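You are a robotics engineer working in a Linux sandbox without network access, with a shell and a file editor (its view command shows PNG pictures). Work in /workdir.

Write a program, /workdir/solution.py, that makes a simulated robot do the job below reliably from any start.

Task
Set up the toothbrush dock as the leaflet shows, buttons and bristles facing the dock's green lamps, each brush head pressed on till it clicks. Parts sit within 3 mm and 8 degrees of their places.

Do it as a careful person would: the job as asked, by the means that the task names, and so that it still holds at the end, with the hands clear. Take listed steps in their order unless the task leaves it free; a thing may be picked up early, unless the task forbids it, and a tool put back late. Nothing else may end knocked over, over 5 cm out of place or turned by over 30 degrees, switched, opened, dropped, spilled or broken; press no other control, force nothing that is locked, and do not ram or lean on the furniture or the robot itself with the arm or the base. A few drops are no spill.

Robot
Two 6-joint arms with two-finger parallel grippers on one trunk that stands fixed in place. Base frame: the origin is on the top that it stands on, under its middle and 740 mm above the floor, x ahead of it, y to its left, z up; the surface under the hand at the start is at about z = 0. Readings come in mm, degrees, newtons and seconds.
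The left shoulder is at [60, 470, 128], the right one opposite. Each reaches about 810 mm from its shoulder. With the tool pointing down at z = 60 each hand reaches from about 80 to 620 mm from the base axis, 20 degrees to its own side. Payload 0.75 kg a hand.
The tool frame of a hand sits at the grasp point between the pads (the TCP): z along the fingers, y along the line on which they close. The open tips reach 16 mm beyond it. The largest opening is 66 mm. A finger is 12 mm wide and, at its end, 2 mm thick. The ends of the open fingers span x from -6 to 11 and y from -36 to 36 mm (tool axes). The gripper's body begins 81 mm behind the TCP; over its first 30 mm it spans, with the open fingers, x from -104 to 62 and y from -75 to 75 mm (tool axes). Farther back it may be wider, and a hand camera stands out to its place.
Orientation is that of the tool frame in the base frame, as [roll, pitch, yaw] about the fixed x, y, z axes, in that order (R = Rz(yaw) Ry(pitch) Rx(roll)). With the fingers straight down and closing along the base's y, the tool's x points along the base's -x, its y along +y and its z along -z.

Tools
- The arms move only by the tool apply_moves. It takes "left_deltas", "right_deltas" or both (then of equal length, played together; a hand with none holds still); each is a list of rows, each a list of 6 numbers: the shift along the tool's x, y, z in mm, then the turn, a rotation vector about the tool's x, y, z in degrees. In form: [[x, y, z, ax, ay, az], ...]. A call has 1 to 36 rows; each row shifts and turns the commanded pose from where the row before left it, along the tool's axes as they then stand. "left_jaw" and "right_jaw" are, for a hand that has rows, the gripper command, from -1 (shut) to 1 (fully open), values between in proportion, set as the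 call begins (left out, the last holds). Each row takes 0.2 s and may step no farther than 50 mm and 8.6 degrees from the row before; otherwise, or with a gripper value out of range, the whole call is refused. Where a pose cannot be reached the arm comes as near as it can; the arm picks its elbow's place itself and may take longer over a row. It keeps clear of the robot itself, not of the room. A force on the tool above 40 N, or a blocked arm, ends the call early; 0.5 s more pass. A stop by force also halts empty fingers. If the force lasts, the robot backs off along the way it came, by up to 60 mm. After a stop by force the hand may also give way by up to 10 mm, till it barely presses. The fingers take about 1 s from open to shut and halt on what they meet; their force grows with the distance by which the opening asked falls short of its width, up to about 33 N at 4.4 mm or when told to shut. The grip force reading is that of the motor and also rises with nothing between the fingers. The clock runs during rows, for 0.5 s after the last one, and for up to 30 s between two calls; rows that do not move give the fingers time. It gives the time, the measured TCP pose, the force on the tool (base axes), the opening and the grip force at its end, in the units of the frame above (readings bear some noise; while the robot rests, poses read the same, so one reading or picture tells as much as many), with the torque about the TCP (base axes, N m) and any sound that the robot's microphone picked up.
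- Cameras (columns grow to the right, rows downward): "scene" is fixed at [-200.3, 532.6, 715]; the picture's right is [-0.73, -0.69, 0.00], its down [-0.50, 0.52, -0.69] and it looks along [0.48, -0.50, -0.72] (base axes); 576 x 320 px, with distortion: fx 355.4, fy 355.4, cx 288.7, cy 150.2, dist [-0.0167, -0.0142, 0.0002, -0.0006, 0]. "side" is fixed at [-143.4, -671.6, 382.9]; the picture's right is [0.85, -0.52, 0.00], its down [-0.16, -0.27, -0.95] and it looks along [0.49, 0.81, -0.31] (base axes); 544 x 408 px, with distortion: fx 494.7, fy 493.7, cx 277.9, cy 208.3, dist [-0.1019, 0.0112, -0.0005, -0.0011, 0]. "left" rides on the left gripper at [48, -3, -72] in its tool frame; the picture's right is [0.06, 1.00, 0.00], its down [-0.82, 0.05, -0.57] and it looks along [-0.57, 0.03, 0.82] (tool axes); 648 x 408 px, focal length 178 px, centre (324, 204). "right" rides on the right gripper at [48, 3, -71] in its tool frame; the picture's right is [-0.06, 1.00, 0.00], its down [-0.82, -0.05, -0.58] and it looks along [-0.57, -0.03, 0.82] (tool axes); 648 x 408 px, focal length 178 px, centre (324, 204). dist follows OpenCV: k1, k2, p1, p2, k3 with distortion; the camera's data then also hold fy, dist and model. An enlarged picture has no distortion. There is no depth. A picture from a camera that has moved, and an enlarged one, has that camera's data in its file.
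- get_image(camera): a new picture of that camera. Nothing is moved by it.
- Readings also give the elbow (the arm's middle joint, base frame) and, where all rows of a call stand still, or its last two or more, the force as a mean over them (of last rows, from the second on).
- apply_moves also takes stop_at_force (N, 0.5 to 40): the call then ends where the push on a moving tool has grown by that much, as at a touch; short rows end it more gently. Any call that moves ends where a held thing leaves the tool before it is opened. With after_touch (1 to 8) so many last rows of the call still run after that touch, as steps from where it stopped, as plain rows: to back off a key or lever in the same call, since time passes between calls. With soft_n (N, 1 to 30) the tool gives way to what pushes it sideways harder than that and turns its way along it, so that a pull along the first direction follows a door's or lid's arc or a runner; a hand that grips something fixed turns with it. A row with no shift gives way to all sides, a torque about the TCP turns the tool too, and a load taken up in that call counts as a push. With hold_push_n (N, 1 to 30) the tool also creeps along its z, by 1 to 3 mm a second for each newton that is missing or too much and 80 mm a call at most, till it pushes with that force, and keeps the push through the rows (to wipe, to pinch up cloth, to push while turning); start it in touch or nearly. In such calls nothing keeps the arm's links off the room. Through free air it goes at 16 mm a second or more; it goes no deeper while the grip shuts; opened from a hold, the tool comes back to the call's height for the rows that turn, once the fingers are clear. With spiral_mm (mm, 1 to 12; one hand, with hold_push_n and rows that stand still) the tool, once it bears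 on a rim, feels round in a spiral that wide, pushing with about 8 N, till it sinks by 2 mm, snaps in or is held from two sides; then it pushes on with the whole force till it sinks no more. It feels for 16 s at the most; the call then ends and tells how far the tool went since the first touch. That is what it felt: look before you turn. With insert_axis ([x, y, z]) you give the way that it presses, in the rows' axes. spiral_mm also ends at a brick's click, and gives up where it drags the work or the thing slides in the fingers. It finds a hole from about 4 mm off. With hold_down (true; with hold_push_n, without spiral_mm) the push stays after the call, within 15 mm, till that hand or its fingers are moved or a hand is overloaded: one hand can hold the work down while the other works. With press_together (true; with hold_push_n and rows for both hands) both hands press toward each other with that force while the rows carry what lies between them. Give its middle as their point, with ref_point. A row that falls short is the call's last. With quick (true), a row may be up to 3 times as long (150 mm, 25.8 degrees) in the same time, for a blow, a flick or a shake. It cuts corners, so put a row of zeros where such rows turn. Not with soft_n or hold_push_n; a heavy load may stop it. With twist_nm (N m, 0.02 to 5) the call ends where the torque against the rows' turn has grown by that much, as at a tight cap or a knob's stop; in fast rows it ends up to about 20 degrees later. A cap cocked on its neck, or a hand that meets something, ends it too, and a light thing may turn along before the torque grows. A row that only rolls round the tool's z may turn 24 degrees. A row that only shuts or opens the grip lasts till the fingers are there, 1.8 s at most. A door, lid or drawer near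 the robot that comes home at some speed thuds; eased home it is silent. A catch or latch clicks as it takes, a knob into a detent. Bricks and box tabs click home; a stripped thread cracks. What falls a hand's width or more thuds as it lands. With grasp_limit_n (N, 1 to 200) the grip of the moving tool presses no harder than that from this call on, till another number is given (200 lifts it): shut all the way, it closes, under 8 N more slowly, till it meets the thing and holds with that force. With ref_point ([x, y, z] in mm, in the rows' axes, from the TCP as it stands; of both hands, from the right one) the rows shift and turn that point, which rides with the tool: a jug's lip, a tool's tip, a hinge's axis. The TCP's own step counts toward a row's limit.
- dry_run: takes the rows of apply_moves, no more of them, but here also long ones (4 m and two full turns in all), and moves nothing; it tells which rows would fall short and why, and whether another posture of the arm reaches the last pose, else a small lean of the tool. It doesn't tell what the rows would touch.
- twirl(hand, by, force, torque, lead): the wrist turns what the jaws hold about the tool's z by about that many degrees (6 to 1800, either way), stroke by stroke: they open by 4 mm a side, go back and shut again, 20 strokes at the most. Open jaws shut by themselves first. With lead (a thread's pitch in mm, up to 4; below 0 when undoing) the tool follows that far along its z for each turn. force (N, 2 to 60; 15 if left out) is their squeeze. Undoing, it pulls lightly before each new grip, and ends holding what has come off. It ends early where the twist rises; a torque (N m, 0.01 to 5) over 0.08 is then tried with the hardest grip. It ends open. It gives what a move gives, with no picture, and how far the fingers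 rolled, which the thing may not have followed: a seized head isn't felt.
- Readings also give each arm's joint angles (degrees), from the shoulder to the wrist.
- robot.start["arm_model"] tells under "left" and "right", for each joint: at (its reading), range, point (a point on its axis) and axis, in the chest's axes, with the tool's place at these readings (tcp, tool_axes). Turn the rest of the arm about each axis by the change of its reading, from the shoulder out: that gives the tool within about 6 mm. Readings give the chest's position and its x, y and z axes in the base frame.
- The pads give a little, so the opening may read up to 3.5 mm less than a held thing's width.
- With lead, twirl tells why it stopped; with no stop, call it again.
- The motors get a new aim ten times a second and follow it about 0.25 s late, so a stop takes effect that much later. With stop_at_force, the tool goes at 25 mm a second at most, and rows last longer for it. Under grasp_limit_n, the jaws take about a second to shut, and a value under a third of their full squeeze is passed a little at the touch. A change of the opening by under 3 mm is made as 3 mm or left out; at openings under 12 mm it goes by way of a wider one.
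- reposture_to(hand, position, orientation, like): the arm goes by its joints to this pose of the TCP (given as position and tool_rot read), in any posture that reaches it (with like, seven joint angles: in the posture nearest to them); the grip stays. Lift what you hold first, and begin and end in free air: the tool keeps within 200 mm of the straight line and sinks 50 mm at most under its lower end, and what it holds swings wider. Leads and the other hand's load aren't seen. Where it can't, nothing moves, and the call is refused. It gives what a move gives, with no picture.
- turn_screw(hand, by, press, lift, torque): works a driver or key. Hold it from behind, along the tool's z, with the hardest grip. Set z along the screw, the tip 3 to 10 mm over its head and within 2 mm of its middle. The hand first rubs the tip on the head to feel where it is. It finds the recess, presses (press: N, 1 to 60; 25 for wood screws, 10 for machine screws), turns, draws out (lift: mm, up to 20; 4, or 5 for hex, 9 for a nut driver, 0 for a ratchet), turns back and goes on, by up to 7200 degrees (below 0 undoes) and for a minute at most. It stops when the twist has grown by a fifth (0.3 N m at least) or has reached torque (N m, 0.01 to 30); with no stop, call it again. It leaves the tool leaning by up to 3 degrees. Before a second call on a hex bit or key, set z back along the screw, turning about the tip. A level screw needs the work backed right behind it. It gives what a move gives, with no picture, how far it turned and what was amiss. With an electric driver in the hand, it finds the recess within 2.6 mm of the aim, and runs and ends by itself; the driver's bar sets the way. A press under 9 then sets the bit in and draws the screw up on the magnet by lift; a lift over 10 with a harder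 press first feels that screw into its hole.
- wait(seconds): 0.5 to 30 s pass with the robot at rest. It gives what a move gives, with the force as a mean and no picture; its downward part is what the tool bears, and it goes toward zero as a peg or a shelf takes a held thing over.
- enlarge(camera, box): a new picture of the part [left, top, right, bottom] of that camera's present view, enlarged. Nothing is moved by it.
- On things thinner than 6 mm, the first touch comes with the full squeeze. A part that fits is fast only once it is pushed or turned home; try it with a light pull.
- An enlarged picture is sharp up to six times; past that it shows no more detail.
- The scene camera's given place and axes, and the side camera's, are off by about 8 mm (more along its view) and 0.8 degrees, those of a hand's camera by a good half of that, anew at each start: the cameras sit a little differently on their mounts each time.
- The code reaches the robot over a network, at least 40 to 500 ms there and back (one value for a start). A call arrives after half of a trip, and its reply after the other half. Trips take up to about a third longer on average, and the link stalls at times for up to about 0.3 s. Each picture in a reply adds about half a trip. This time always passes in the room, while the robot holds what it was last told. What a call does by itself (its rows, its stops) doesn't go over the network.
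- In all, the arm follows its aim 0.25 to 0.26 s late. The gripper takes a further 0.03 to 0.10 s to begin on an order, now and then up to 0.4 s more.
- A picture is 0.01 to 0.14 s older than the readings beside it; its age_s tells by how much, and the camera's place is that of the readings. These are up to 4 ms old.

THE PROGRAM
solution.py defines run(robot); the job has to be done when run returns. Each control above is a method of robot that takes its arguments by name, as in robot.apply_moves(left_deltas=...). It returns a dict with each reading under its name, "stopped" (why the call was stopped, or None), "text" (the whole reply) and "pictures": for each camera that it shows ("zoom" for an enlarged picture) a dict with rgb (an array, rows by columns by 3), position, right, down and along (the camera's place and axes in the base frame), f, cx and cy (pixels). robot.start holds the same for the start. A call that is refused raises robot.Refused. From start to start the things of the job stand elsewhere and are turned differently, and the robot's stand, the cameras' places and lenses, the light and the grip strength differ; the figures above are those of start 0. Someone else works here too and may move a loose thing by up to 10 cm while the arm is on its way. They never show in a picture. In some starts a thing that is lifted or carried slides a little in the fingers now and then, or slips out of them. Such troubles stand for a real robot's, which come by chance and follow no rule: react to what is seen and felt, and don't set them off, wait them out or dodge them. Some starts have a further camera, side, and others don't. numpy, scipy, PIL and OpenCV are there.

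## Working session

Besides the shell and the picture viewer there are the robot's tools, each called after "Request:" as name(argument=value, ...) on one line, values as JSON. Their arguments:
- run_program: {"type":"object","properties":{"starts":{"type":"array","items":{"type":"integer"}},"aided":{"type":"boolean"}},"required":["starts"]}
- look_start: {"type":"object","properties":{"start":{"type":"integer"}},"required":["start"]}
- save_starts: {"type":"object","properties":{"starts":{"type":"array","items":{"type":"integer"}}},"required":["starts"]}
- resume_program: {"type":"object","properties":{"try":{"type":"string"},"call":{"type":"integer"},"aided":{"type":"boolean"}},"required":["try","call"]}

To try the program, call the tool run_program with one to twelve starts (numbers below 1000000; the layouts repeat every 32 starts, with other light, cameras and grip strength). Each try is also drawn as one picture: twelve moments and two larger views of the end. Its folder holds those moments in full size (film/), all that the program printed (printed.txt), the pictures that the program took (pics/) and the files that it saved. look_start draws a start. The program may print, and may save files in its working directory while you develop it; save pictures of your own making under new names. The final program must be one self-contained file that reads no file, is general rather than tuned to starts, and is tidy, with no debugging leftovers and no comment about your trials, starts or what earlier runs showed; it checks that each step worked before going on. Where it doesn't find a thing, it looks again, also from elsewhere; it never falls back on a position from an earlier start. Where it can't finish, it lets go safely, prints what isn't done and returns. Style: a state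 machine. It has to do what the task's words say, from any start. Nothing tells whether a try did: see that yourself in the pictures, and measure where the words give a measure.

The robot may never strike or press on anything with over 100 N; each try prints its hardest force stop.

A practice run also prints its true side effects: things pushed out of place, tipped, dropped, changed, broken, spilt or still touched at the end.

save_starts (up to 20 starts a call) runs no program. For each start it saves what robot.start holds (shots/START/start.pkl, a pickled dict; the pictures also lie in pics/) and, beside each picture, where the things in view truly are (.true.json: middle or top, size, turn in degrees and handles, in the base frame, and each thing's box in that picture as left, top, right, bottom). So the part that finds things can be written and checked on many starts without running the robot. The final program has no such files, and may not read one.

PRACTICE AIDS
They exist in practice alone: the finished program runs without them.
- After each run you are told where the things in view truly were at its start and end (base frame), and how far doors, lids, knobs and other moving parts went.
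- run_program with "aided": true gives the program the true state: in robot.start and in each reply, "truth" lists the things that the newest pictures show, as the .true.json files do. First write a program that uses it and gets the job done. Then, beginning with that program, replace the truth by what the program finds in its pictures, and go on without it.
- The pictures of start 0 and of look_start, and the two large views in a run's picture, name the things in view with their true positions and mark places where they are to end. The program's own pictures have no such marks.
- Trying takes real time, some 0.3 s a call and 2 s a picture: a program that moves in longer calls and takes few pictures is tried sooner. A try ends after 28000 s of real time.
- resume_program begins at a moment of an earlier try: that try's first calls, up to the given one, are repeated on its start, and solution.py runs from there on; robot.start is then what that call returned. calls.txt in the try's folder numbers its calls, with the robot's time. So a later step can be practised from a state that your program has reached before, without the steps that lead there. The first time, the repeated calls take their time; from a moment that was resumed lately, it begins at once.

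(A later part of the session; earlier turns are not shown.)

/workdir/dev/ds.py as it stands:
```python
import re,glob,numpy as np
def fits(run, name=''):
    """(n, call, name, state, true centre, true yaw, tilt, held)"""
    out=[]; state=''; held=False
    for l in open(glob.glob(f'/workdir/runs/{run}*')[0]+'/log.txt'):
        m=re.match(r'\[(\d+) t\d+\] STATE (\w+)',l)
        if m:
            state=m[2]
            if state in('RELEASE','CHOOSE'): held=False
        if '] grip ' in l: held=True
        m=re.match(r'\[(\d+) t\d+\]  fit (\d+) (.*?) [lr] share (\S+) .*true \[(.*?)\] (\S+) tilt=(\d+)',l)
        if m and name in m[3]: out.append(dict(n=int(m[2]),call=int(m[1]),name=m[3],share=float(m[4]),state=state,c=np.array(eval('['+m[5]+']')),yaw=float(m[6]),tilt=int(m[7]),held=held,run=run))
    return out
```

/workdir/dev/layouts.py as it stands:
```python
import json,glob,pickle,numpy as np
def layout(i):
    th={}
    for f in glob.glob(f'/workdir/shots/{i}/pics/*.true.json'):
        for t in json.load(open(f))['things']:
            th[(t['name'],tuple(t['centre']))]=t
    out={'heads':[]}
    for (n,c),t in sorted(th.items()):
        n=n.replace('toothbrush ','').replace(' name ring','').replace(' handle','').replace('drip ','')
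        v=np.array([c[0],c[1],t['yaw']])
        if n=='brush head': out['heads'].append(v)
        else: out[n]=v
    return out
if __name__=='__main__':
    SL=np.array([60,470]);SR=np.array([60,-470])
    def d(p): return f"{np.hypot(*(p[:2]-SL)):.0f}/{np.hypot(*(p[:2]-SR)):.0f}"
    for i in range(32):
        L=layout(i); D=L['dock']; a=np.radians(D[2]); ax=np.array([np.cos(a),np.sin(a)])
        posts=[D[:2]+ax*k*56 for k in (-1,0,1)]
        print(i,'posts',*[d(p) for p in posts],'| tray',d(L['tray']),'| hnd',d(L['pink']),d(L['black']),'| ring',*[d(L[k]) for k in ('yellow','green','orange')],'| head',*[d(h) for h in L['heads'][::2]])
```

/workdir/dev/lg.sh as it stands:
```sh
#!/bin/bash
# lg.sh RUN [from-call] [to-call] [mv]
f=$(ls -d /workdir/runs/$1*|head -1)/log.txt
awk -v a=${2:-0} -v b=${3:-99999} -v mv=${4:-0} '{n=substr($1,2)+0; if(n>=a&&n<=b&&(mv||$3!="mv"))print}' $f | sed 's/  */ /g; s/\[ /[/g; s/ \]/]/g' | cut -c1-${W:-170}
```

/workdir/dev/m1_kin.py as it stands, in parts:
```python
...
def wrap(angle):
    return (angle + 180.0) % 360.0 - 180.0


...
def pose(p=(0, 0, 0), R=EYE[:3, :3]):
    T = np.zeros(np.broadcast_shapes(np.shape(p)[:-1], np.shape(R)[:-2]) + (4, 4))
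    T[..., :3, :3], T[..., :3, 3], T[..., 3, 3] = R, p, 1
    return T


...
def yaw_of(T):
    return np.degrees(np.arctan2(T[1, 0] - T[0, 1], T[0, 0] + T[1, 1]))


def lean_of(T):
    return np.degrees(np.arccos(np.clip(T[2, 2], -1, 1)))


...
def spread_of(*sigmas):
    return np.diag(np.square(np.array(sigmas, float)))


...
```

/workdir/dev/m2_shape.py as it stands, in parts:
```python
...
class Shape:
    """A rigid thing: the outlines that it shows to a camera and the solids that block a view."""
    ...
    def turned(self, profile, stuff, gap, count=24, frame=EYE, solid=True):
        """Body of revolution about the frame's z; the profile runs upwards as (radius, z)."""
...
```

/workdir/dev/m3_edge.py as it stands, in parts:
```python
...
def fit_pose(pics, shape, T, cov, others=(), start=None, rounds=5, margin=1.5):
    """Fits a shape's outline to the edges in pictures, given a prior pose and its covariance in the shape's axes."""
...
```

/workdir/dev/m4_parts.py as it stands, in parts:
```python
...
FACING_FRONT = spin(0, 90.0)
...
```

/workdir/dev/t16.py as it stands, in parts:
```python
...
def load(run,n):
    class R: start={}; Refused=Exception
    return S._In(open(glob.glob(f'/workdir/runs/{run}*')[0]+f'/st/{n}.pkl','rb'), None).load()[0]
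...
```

```bash
cd /workdir/dev; for r in 021_start4 021_start7; do echo == $r; W=230 ./lg.sh $r 0 330 | grep "black handle" | grep "fit \|judge\|STATE \(PICK\|ALIGN\|CHECK\|CARRY\|SET\)\|PLAN" | sed 's/foot_top_z.*//; s/real.*//; s/black handle//; s/miss [0-9.]*//' | cut -c1-170 | head -32; done
```

```text
== 021_start4
[59 t104] fit 13  l share 0.88 n 165  sur 1.4 f 795 moved [1.07 0.89 -1.52 0.37 -0. 174.31] true [283.0, 418.0, 93.0] -133 tilt=0 
[59 t104] fit 14  l share 0.75 n 174  sur 2.0 f 795 moved [0.08 0.2 -0.32 -0.04 -0. -11.87] true [283.0, 418.0, 93.0] -133 tilt=0 
[119 t216] PLAN  left cost 1.9 lean 0 q [-13. -22. 132. 1. 69. -83.] spot None
[119 t216] STATE PICK  
[122 t226] fit 37  l share 0.55 n 147  sur 0.6 f 907 moved [1.07 -1.91 0.12 -0.04 -0.19 0.08] true [283.0, 418.0, 93.0] -133 tilt=0 
[125 t230] fit 38  l share 0.57 n 152  sur 1.2 f 319 moved [-0.07 0.4 1.02 0.02 -0.04 0.] true [283.0, 418.0, 93.0] -133 tilt=0 
[127 t232] fit 39  l share 0.59 n 156  sur 0.2 f 323 moved [-0. -0.01 -0.14 0.02 0. -0.] true [283.0, 418.0, 93.0] -133 tilt=0 
[130 t236] fit 40  l share 0.64 n 156  sur 0.5 f 310 moved [0.57 0.09 -0.16 0.05 -0.39 0.01] true [279.0, 419.0, 144.0] -133 tilt=0 
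[130 t236] STATE CARRY  
[131 t243] STATE ALIGN  
[132 t243] fit 41  l share 0.62 n 150  sur 0.8 f 311 moved [-0.54 -1.42 -1.04 -0.6 0.31 0.04] true [325.0, 73.0, 156.0] 38 tilt=2 
[138 t252] fit 43  l share 0.50 n 137  sur 0.1 f 315 moved [-0.01 -0.08 -0.04 -0.04 0.01 -0.03] true [322.0, 69.0, 134.0] 38 tilt=0 
[144 t261] STATE CHECK  
[145 t261] fit 45  l share 0.61 n 149  sur 1.4 f 880 moved [0.23 -1.11 -0.71 -0.23 -0.27 -2.09] true [322.0, 70.0, 116.0] 38 tilt=0 
[145 t261] judge  [0.28 -1.75 -1.01 -0.26 -0.06 -1.88] True
[207 t362] fit 67  r share 0.85 n 123  sur 0.6 f 721 moved [0.06 0.18 0.33 0.35 0.21 0.] true [322.0, 70.0, 116.0] 38 tilt=0 
[211 t366] fit 69  r share 0.60 n 75  sur 1.5 f 586 moved [-0.2 1.51 -0.09 0.57 0.12 0.02] true [322.0, 70.0, 116.0] 38 tilt=0 
== 021_start7
[61 t128] fit 13  l share 0.77 n 158  sur 1.7 f 541 moved [-0.61 1.12 -2.25 0.19 -0.44 172.83] true [381.0, 485.0, 93.0] -101 tilt=0 
[61 t128] fit 14  l share 0.78 n 159  sur 2.0 f 541 moved [0.03 -0.05 -0.14 -0.04 -0.04 -11.95] true [381.0, 485.0, 93.0] -101 tilt=0 
[106 t210] PLAN  left cost 2.8 lean 0 q [4. -4. 115. -1. 67. -38.] spot None
[106 t210] STATE PICK  
[108 t214] fit 33  l share 0.66 n 134  sur 0.8 f 843 moved [-0.46 0.74 0.16 0.48 0.09 0.68] true [381.0, 485.0, 93.0] -101 tilt=0 
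[112 t220] fit 34  l share 0.76 n 157  sur 0.6 f 274 moved [-0.29 -0.14 0.36 0.12 0.12 0.11] true [381.0, 485.0, 93.0] -101 tilt=0 
[115 t225] fit 35  l share 0.57 n 122  sur 0.4 f 266 moved [-0.02 0.44 -0.44 0.14 -0.06 0.19] true [379.0, 485.0, 143.0] -101 tilt=0 
[115 t225] STATE CARRY  
[117 t235] STATE ALIGN  
[118 t235] fit 36  l share 0.64 n 138  sur 0.4 f 269 moved [0.54 -1.15 -0. -0.45 -0.22 -0.07] true [382.0, 149.0, 161.0] 28 tilt=1 
[123 t241] fit 38  l share 0.65 n 140  sur 0.2 f 267 moved [0.05 0.13 0. 0.04 -0.03 0.01] true [385.0, 150.0, 135.0] 28 tilt=0 
[127 t245] fit 40  l share 0.65 n 140  sur 0.1 f 267 moved [-0.03 0.09 0.01 0.03 0.01 0.02] true [385.0, 150.0, 135.0] 28 tilt=0 
[133 t255] STATE CHECK  
[134 t255] fit 42  l share 0.82 n 169  sur 1.5 f 833 moved [-0.72 2. -0.65 0.88 0.13 0.01] true [385.0, 149.0, 116.0] 28 tilt=0 
[134 t255] judge  [-0.47 1.85 -1.26 0.72 0.09 0.03] True
[215 t399] fit 68  l share 0.64 n 96  sur 0.3 f 701 moved [-0.1 -0.08 0.25 -0.06 -0.06 -0.08] true [385.0, 149.0, 116.0] 28 tilt=0 
[219 t403] fit 70  l share 0.62 n 93  sur 0.7 f 531 moved [0.59 -0.26 -0.14 -0.25 -0.03 0.01] true [385.0, 149.0, 116.0] 28 tilt=0 
[321 t578] fit 103  l share 0.67 n 84  sur 1.5 f 745 moved [0.88 -1.59 -0.3 -0.45 0.02 0.03] true [385.0, 149.0, 116.0] 28 tilt=0 
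```

```bash
cd /workdir/dev; python3 -c "
from layouts import layout
for i in (4,7): print(layout(i)['dock'], layout(i)['black'])"; W=230 ./lg.sh 021_start4 0 130 | grep "survey black"; W=230 ./lg.sh 021_start7 0 130 | grep "survey black"; python3 vf.py 021_start4 14 37 38 41 45 67 && echo ok
```

```text
[324.  74. 155.] [ 283.  418. -133.]
[389. 145.  44.] [ 381.  485. -101.]
[81 t154] survey black handle [276.4 419.6 3.2] -20.1 0.3 off [-6.4 2.] 112.9
[80 t170] survey black handle [371.1 490.3 2.6] -85.6 0.4 off [-9.4 5.6] 15.4
ok
```

View /tmp/a.png

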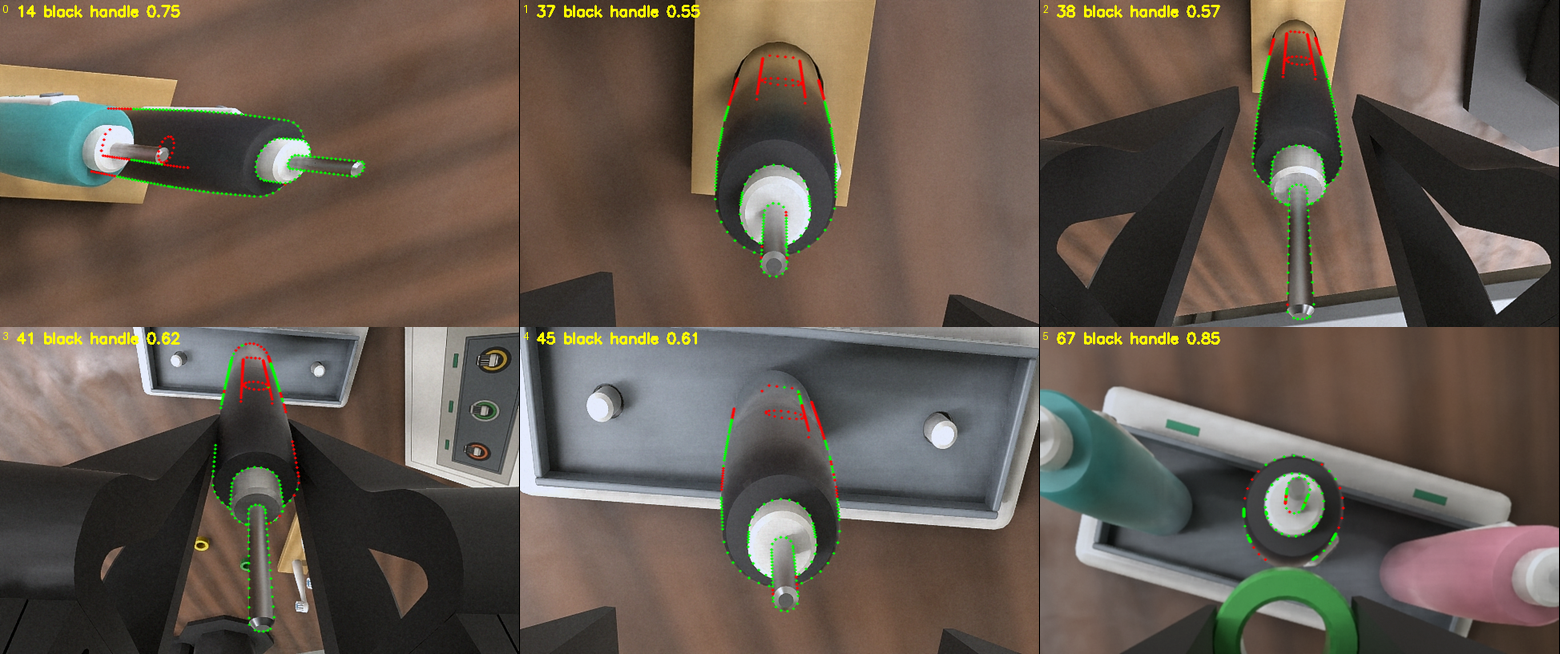

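```bash
cd /workdir/dev; python3 vf.py 021_start7 14 33 34 36 42 68 && echo ok
```

```text
ok
```

View /tmp/a.png

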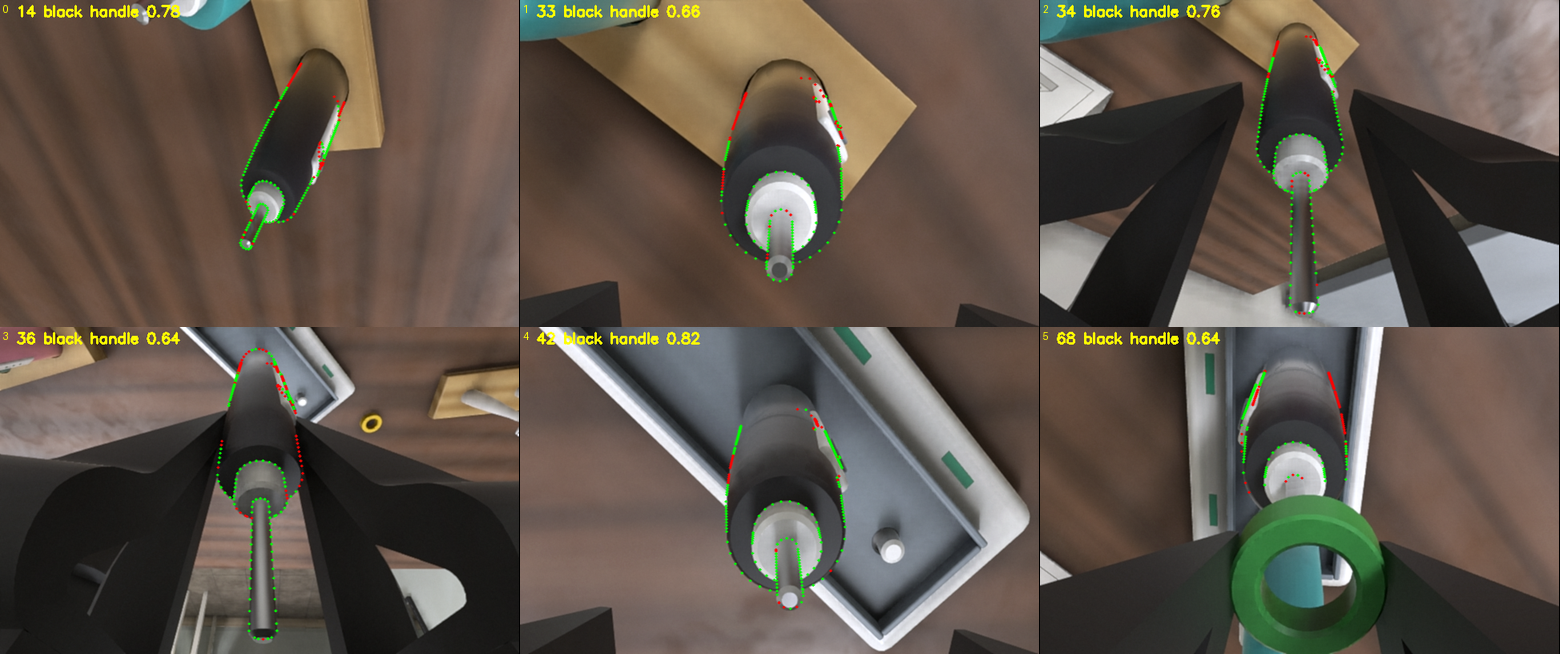

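```bash
cd /workdir/dev; cat > t18.py <<'E'
import pickle,glob,sys
from ds import *
from m4_parts import *
np.set_printoptions(precision=1,suppress=True,linewidth=200)
H={'dock':21,'tray':8,'handle':87.5,'ring':4.5,'head':38.5}
for run in sys.argv[1:]:
    print(run)
    for kind in H:
        rows=[]
        for f in fits(run,kind):
            if 'block' in f['name'] or f['held'] and f['state']!='ALIGN' or f['share']<0.55 or f['tilt']>1 or f['call']<45: continue
            T=pickle.load(open(glob.glob(f'/workdir/runs/{run}*')[0]+f"/fits/{f['n']}.pkl",'rb'))['fit']
            rows.append((T[2,3]+H[kind]-f['c'][2],lean_of(T)))
        r=np.array(rows)
        if len(r): print(' ',kind,len(r),'z pct',np.percentile(r[:,0],[0,10,50,90,100]),'lean',np.percentile(r[:,1],[50,90,100]))
E
python3 t18.py 021_start0 021_start4 021_start5 021_start7
```

```text
021_start0
  dock 19 z pct [-2.  -0.1  0.2  0.4  2.5] lean [0.2 0.5 0.7]
  tray 9 z pct [-0.7 -0.4  0.1  0.5  1.2] lean [0.3 0.5 0.6]
  handle 49 z pct [-4.4 -2.1 -0.2  0.4  1. ] lean [0.2 0.5 2.9]
  ring 31 z pct [-1.6 -0.9 -0.1  0.5  0.7] lean [0.4 1.  1.1]
  head 32 z pct [-176.5   -0.6    1.9    2.7    3.8] lean [0.2 0.9 1.8]
021_start4
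  dock 9 z pct [-0.4 -0.4 -0.2  0.1  0.8] lean [0.4 0.4 0.4]
  tray 8 z pct [-1.  -0.8 -0.3  0.4  0.6] lean [0.2 0.4 0.6]
  handle 33 z pct [-2.9 -1.9 -0.9 -0.2  0.2] lean [0.3 0.5 1.5]
  ring 21 z pct [-1.4 -1.1 -0.1  0.1  0.4] lean [0.3 0.5 1.1]
  head 5 z pct [0.9 1.6 2.5 3.3 3.3] lean [0.1 0.2 0.2]
021_start5
  dock 9 z pct [-0.4  0.1  0.6  1.1  2.4] lean [0.4 0.4 0.4]
  tray 6 z pct [-1.4 -1.1 -0.2  0.9  1.1] lean [0.7 0.8 0.9]
  handle 30 z pct [-2.1 -1.6 -0.5  1.   1.4] lean [0.3 0.6 1.2]
  ring 17 z pct [-0.5 -0.3  0.4  1.4  2. ] lean [0.3 0.9 1.4]
  head 16 z pct [-10.4  -6.    1.8   3.8   3.8] lean [0.4 0.9 1.1]
021_start7
  dock 18 z pct [-1.1 -0.2 -0.   1.7  2.5] lean [0.4 0.6 0.7]
  tray 8 z pct [-0.8 -0.7 -0.4 -0.1  0.1] lean [0.5 0.7 0.7]
  handle 60 z pct [-21.7  -3.1  -1.1   0.3   1.6] lean [0.3 0.9 3.6]
  ring 32 z pct [-1.9 -0.8 -0.2  1.3  2. ] lean [0.3 0.9 4. ]
  head 17 z pct [-1.4  1.   1.8  3.5  4.2] lean [0.3 0.5 1.8]
```

```bash
cd /workdir/dev; cat > t19.py <<'E'
import sys
from vf import *
from ds import fits
def shape(cz,stretch,rc=6.55,rb=6.0,tip=11.35):
    prof=np.array([(7.7, 0), (7.7, 5), (7.52, 13), (6.8, 23), (5.73, 34), (4.25, 46), (3.55, 55), (3.6, 64)],float); prof[:,1]*=stretch
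    s = Shape(plain=True).turned(prof, SHADED, 2)
    cup = pose((0, 0, cz), FACING_FRONT)
    return s.turned([(4.4, -3.6), (rc, -1.5), (rc, 3.9)], SHADED, 1.3, frame=cup).turned([(rb, 3.9), (rb, tip)], SHADED, 1.3, frame=cup)
D=[]
for run in ('021_start0','021_start4','021_start5','021_start7'):
    for f in fits(run,'head'):
        if f['share']>0.8 and not f['held'] and f['tilt']==0 and f['c'][2] in (50,38,215):
            d=load(run,f['n']); d['z']={50:12,38:0,215:177.3}[f['c'][2]]; d['yaw']=f['yaw']
            if abs(d['fit'][2,3]-d['z'])<5: D.append(d)
print(len(D))
for args in [(69.5,1),(70.5,1),(71.5,1),(70.5,1.015),(71.5,1.03),(72.5,1.03),(69.5,1.03)]:
    s=shape(*args); R=[]
    for d in D:
        T=d['fit'].copy(); T[2,3]=d['z']
        f=fit_pose(d['pics'],s,T,spread_of(2,2,2,.7,.7,3),d['occ']); R.append((f.share,f.miss,f.T[2,3]-d['z'],wrap(yaw_of(f.T)-d['yaw'])))
    R=np.array(R); print(args,R.mean(0).round(3),R.std(0).round(2))
E
python3 t19.py
```

```text
38
(69.5, 1) [ 0.97  0.36  1.84 -0.03] [0.04 0.09 0.89 0.5 ]
(70.5, 1) [ 0.96  0.43  1.12 -0.01] [0.04 0.09 0.95 0.53]
(71.5, 1) [0.95 0.57 0.36 0.01] [0.06 0.12 1.03 0.56]
(70.5, 1.015) [ 0.96  0.38  1.02 -0.01] [0.04 0.09 0.93 0.51]
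(71.5, 1.03) [0.96 0.43 0.2  0.  ] [0.04 0.1  0.97 0.52]
(72.5, 1.03) [ 0.95  0.57 -0.53  0.01] [0.06 0.13 1.06 0.57]
(69.5, 1.03) [ 0.95  0.47  1.65 -0.  ] [0.05 0.09 0.89 0.51]
```

```bash
cd /workdir/dev; sed -i 's/prof\[:,1\]\*=stretch/prof[1:,1]+=stretch/; s/^for args in .*/for args in [(69.5,0),(70.5,1),(70.8,1.5),(71,1.5),(71,2.5),(71,2,6.4,5.9,11.35),(71,2,6.55,6.0,11.8),(71,2,6.55,5.7,11.35)]:/' t19.py; python3 t19.py
```

```text
38
(69.5, 0) [ 0.97  0.36  1.84 -0.03] [0.04 0.09 0.89 0.5 ]
(70.5, 1) [ 0.96  0.36  0.9  -0.02] [0.04 0.09 0.91 0.49]
(70.8, 1.5) [ 0.96  0.38  0.58 -0.03] [0.05 0.09 0.92 0.47]
(71, 1.5) [ 0.96  0.37  0.44 -0.02] [0.04 0.1  0.93 0.47]
(71, 2.5) [ 0.96  0.47  0.24 -0.01] [0.05 0.12 0.94 0.46]
(71, 2, 6.4, 5.9, 11.35) [0.94 0.5  0.68 0.06] [0.07 0.09 0.89 0.66]
(71, 2, 6.55, 6.0, 11.8) [ 0.93  0.51 -0.97 -0.11] [0.07 0.08 0.78 0.84]
(71, 2, 6.55, 5.7, 11.35) [ 0.91  0.48  0.61 -0.28] [0.08 0.08 0.93 1.05]
```

```bash
cd /workdir/dev; head -c 1500 ../runs/021_start0/calls.txt; echo; W=200 ./lg.sh 021_start0 0 30 1 | grep " mv " | head -20
```

```text
1 1.3 s apply_moves
2 2.4 s apply_moves
3 4.5 s apply_moves
4 8.7 s apply_moves
5 11.3 s apply_moves
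6 11.7 s get_image
7 13.6 s apply_moves
8 13.8 s enlarge
9 16.3 s apply_moves
10 16.6 s enlarge
11 19.3 s apply_moves
12 21.8 s apply_moves
13 22.1 s get_image
14 24.0 s apply_moves
15 24.3 s enlarge
16 26.5 s apply_moves
17 26.7 s enlarge
18 29.5 s apply_moves
19 32.2 s apply_moves
20 32.4 s get_image
21 34.3 s apply_moves
22 34.5 s get_image
23 36.9 s apply_moves
24 37.1 s get_image
25 39.8 s apply_moves
26 42.4 s apply_moves
27 42.6 s get_image
28 44.5 s apply_moves
29 44.7 s get_image
30 47.0 s apply_moves
31 47.2 s get_image
32 51.0 s apply_moves
33 54.0 s apply_moves
34 54.4 s enlarge
35 61.1 s apply_moves
36 61.3 s enlarge
37 63.6 s apply_moves
38 63.9 s enlarge
39 69.8 s apply_moves
40 70.0 s enlarge
41 74.2 s apply_moves
42 80.2 s apply_moves
43 80.4 s enlarge
44 88.5 s apply_moves
45 88.7 s enlarge
46 92.2 s apply_moves
47 92.4 s enlarge
48 94.5 s apply_moves
49 94.8 s enlarge
50 102.7 s apply_moves
51 102.9 s enlarge
52 106.5 s apply_moves
53 106.7 s enlarge
54 114.6 s apply_moves
55 116.2 s apply_moves
56 116.5 s enlarge
57 120.5 s apply_moves
58 120.7 s enlarge
59 124.3 s apply_moves
60 124.5 s enlarge
61 128.7 s apply_moves
62 128.9 s enlarge
63 132.9 s apply_moves
64 133.2 s enlarge
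65 140.1 s apply_moves
66 140.3 s enlarge
67 143.1 s apply_moves
68 143.3 s enlarge
69 148.1 s apply_moves
70 150.5 s apply_moves
71 150.7 s enlarge
72 156.7 s apply_moves
73 156.9 s
[1 t1] mv l 3 [393. 346. 307.] err [-0.02 -0.4 -0.18 0.02 -0.05 0.08] F [-2. 1. -2.] w 66.0 
[2 t2] mv r 2 [350. -46. 236.] err [0.03 -0.27 -0.27 0.01 -0.18 -0.06] F [-2. -4. -2.] w 66.0 
[3 t4] mv l 7 [249. 469. 302.] err [-0.21 0.9 -0.26 0.42 0.56 0.1] F [2. 0. 2.] w 66.0 
[4 t9] mv r 17 [248. -473. 298.] err [2.15 1.05 -1.02 -1.17 0.92 1.75] F [1. 0. 2.] w 66.0 
[5 t11] mv l 9 [290. 230. 316.] err [0.08 -0.58 -0.13 -0.12 -0.42 -0.06] F [-2. 2. -3.] w 66.0 
[7 t14] mv l 5 [290. 230. 316.] err [0.08 -0.63 -0.01 -0.12 -0.49 -0.06] F [-2. 2. -1.] w 66.0 
[9 t16] mv l 5 [290. 229. 316.] err [0.08 -0.6 -0. -0.13 -0.39 -0.06] F [-1. 0. -1.] w 24.2 
[11 t19] mv l 9 [250. 470. 301.] err [-0.86 0.56 -0.17 0.88 0.5 -0.65] F [2. -1. 2.] w 24.2 
[12 t22] mv r 9 [291. -231. 317.] err [0.35 -0.37 -0.12 -0.24 -0.29 0.19] F [-3. -2. -2.] w 66.0 
[14 t24] mv r 5 [291. -231. 318.] err [0.35 -0.31 -0.14 -0.23 -0.18 0.19] F [-0. -1. -2.] w 66.0 
[16 t26] mv r 5 [291. -231. 318.] err [0.26 -0.35 -0.05 0.06 -0.23 0.18] F [-0. 0. -0.] w 23.5 
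[18 t30] mv r 9 [249. -472. 300.] err [1.52 0.58 -0.3 -0.77 0.4 1.09] F [1. 1. 2.] w 23.5 
[19 t32] mv l 9 [290. 229. 315.] err [0.2 -0.5 -0.39 -0.3 0. 0.] F [-2. 2. -2.] w 66.0 
[21 t34] mv l 5 [224. 270. 307.] err [0.08 0.23 0.19 0.2 -0.16 -0.12] F [2. -2. 1.] w 66.0 
[23 t37] mv l 7 [332. 240. 317.] err [-0.18 -0.4 -0.22 -0.1 0.21 -0.19] F [-1. 2. -1.] w 66.0 
[25 t40] mv l 9 [247. 471. 301.] err [-0.86 0.93 -0.34 0.68 0.11 -0.6] F [2. -0. 1.] w 66.0 
[26 t42] mv r 9 [291. -229. 317.] err [0.23 -0.68 0.21 -0.42 -0.43 -0.1] F [-1. -2. -2.] w 66.0 
[28 t44] mv r 5 [224. -270. 306.] err [-0.1 0.34 -0.01 0.05 0.15 0.2] F [2. 1. 1.] w 66.0 
[30 t47] mv r 7 [332. -240. 317.] err [0.08 -0.37 -0.17 0.1 0.13 0.29] F [-2. -1. -1.] w 66.0 
```

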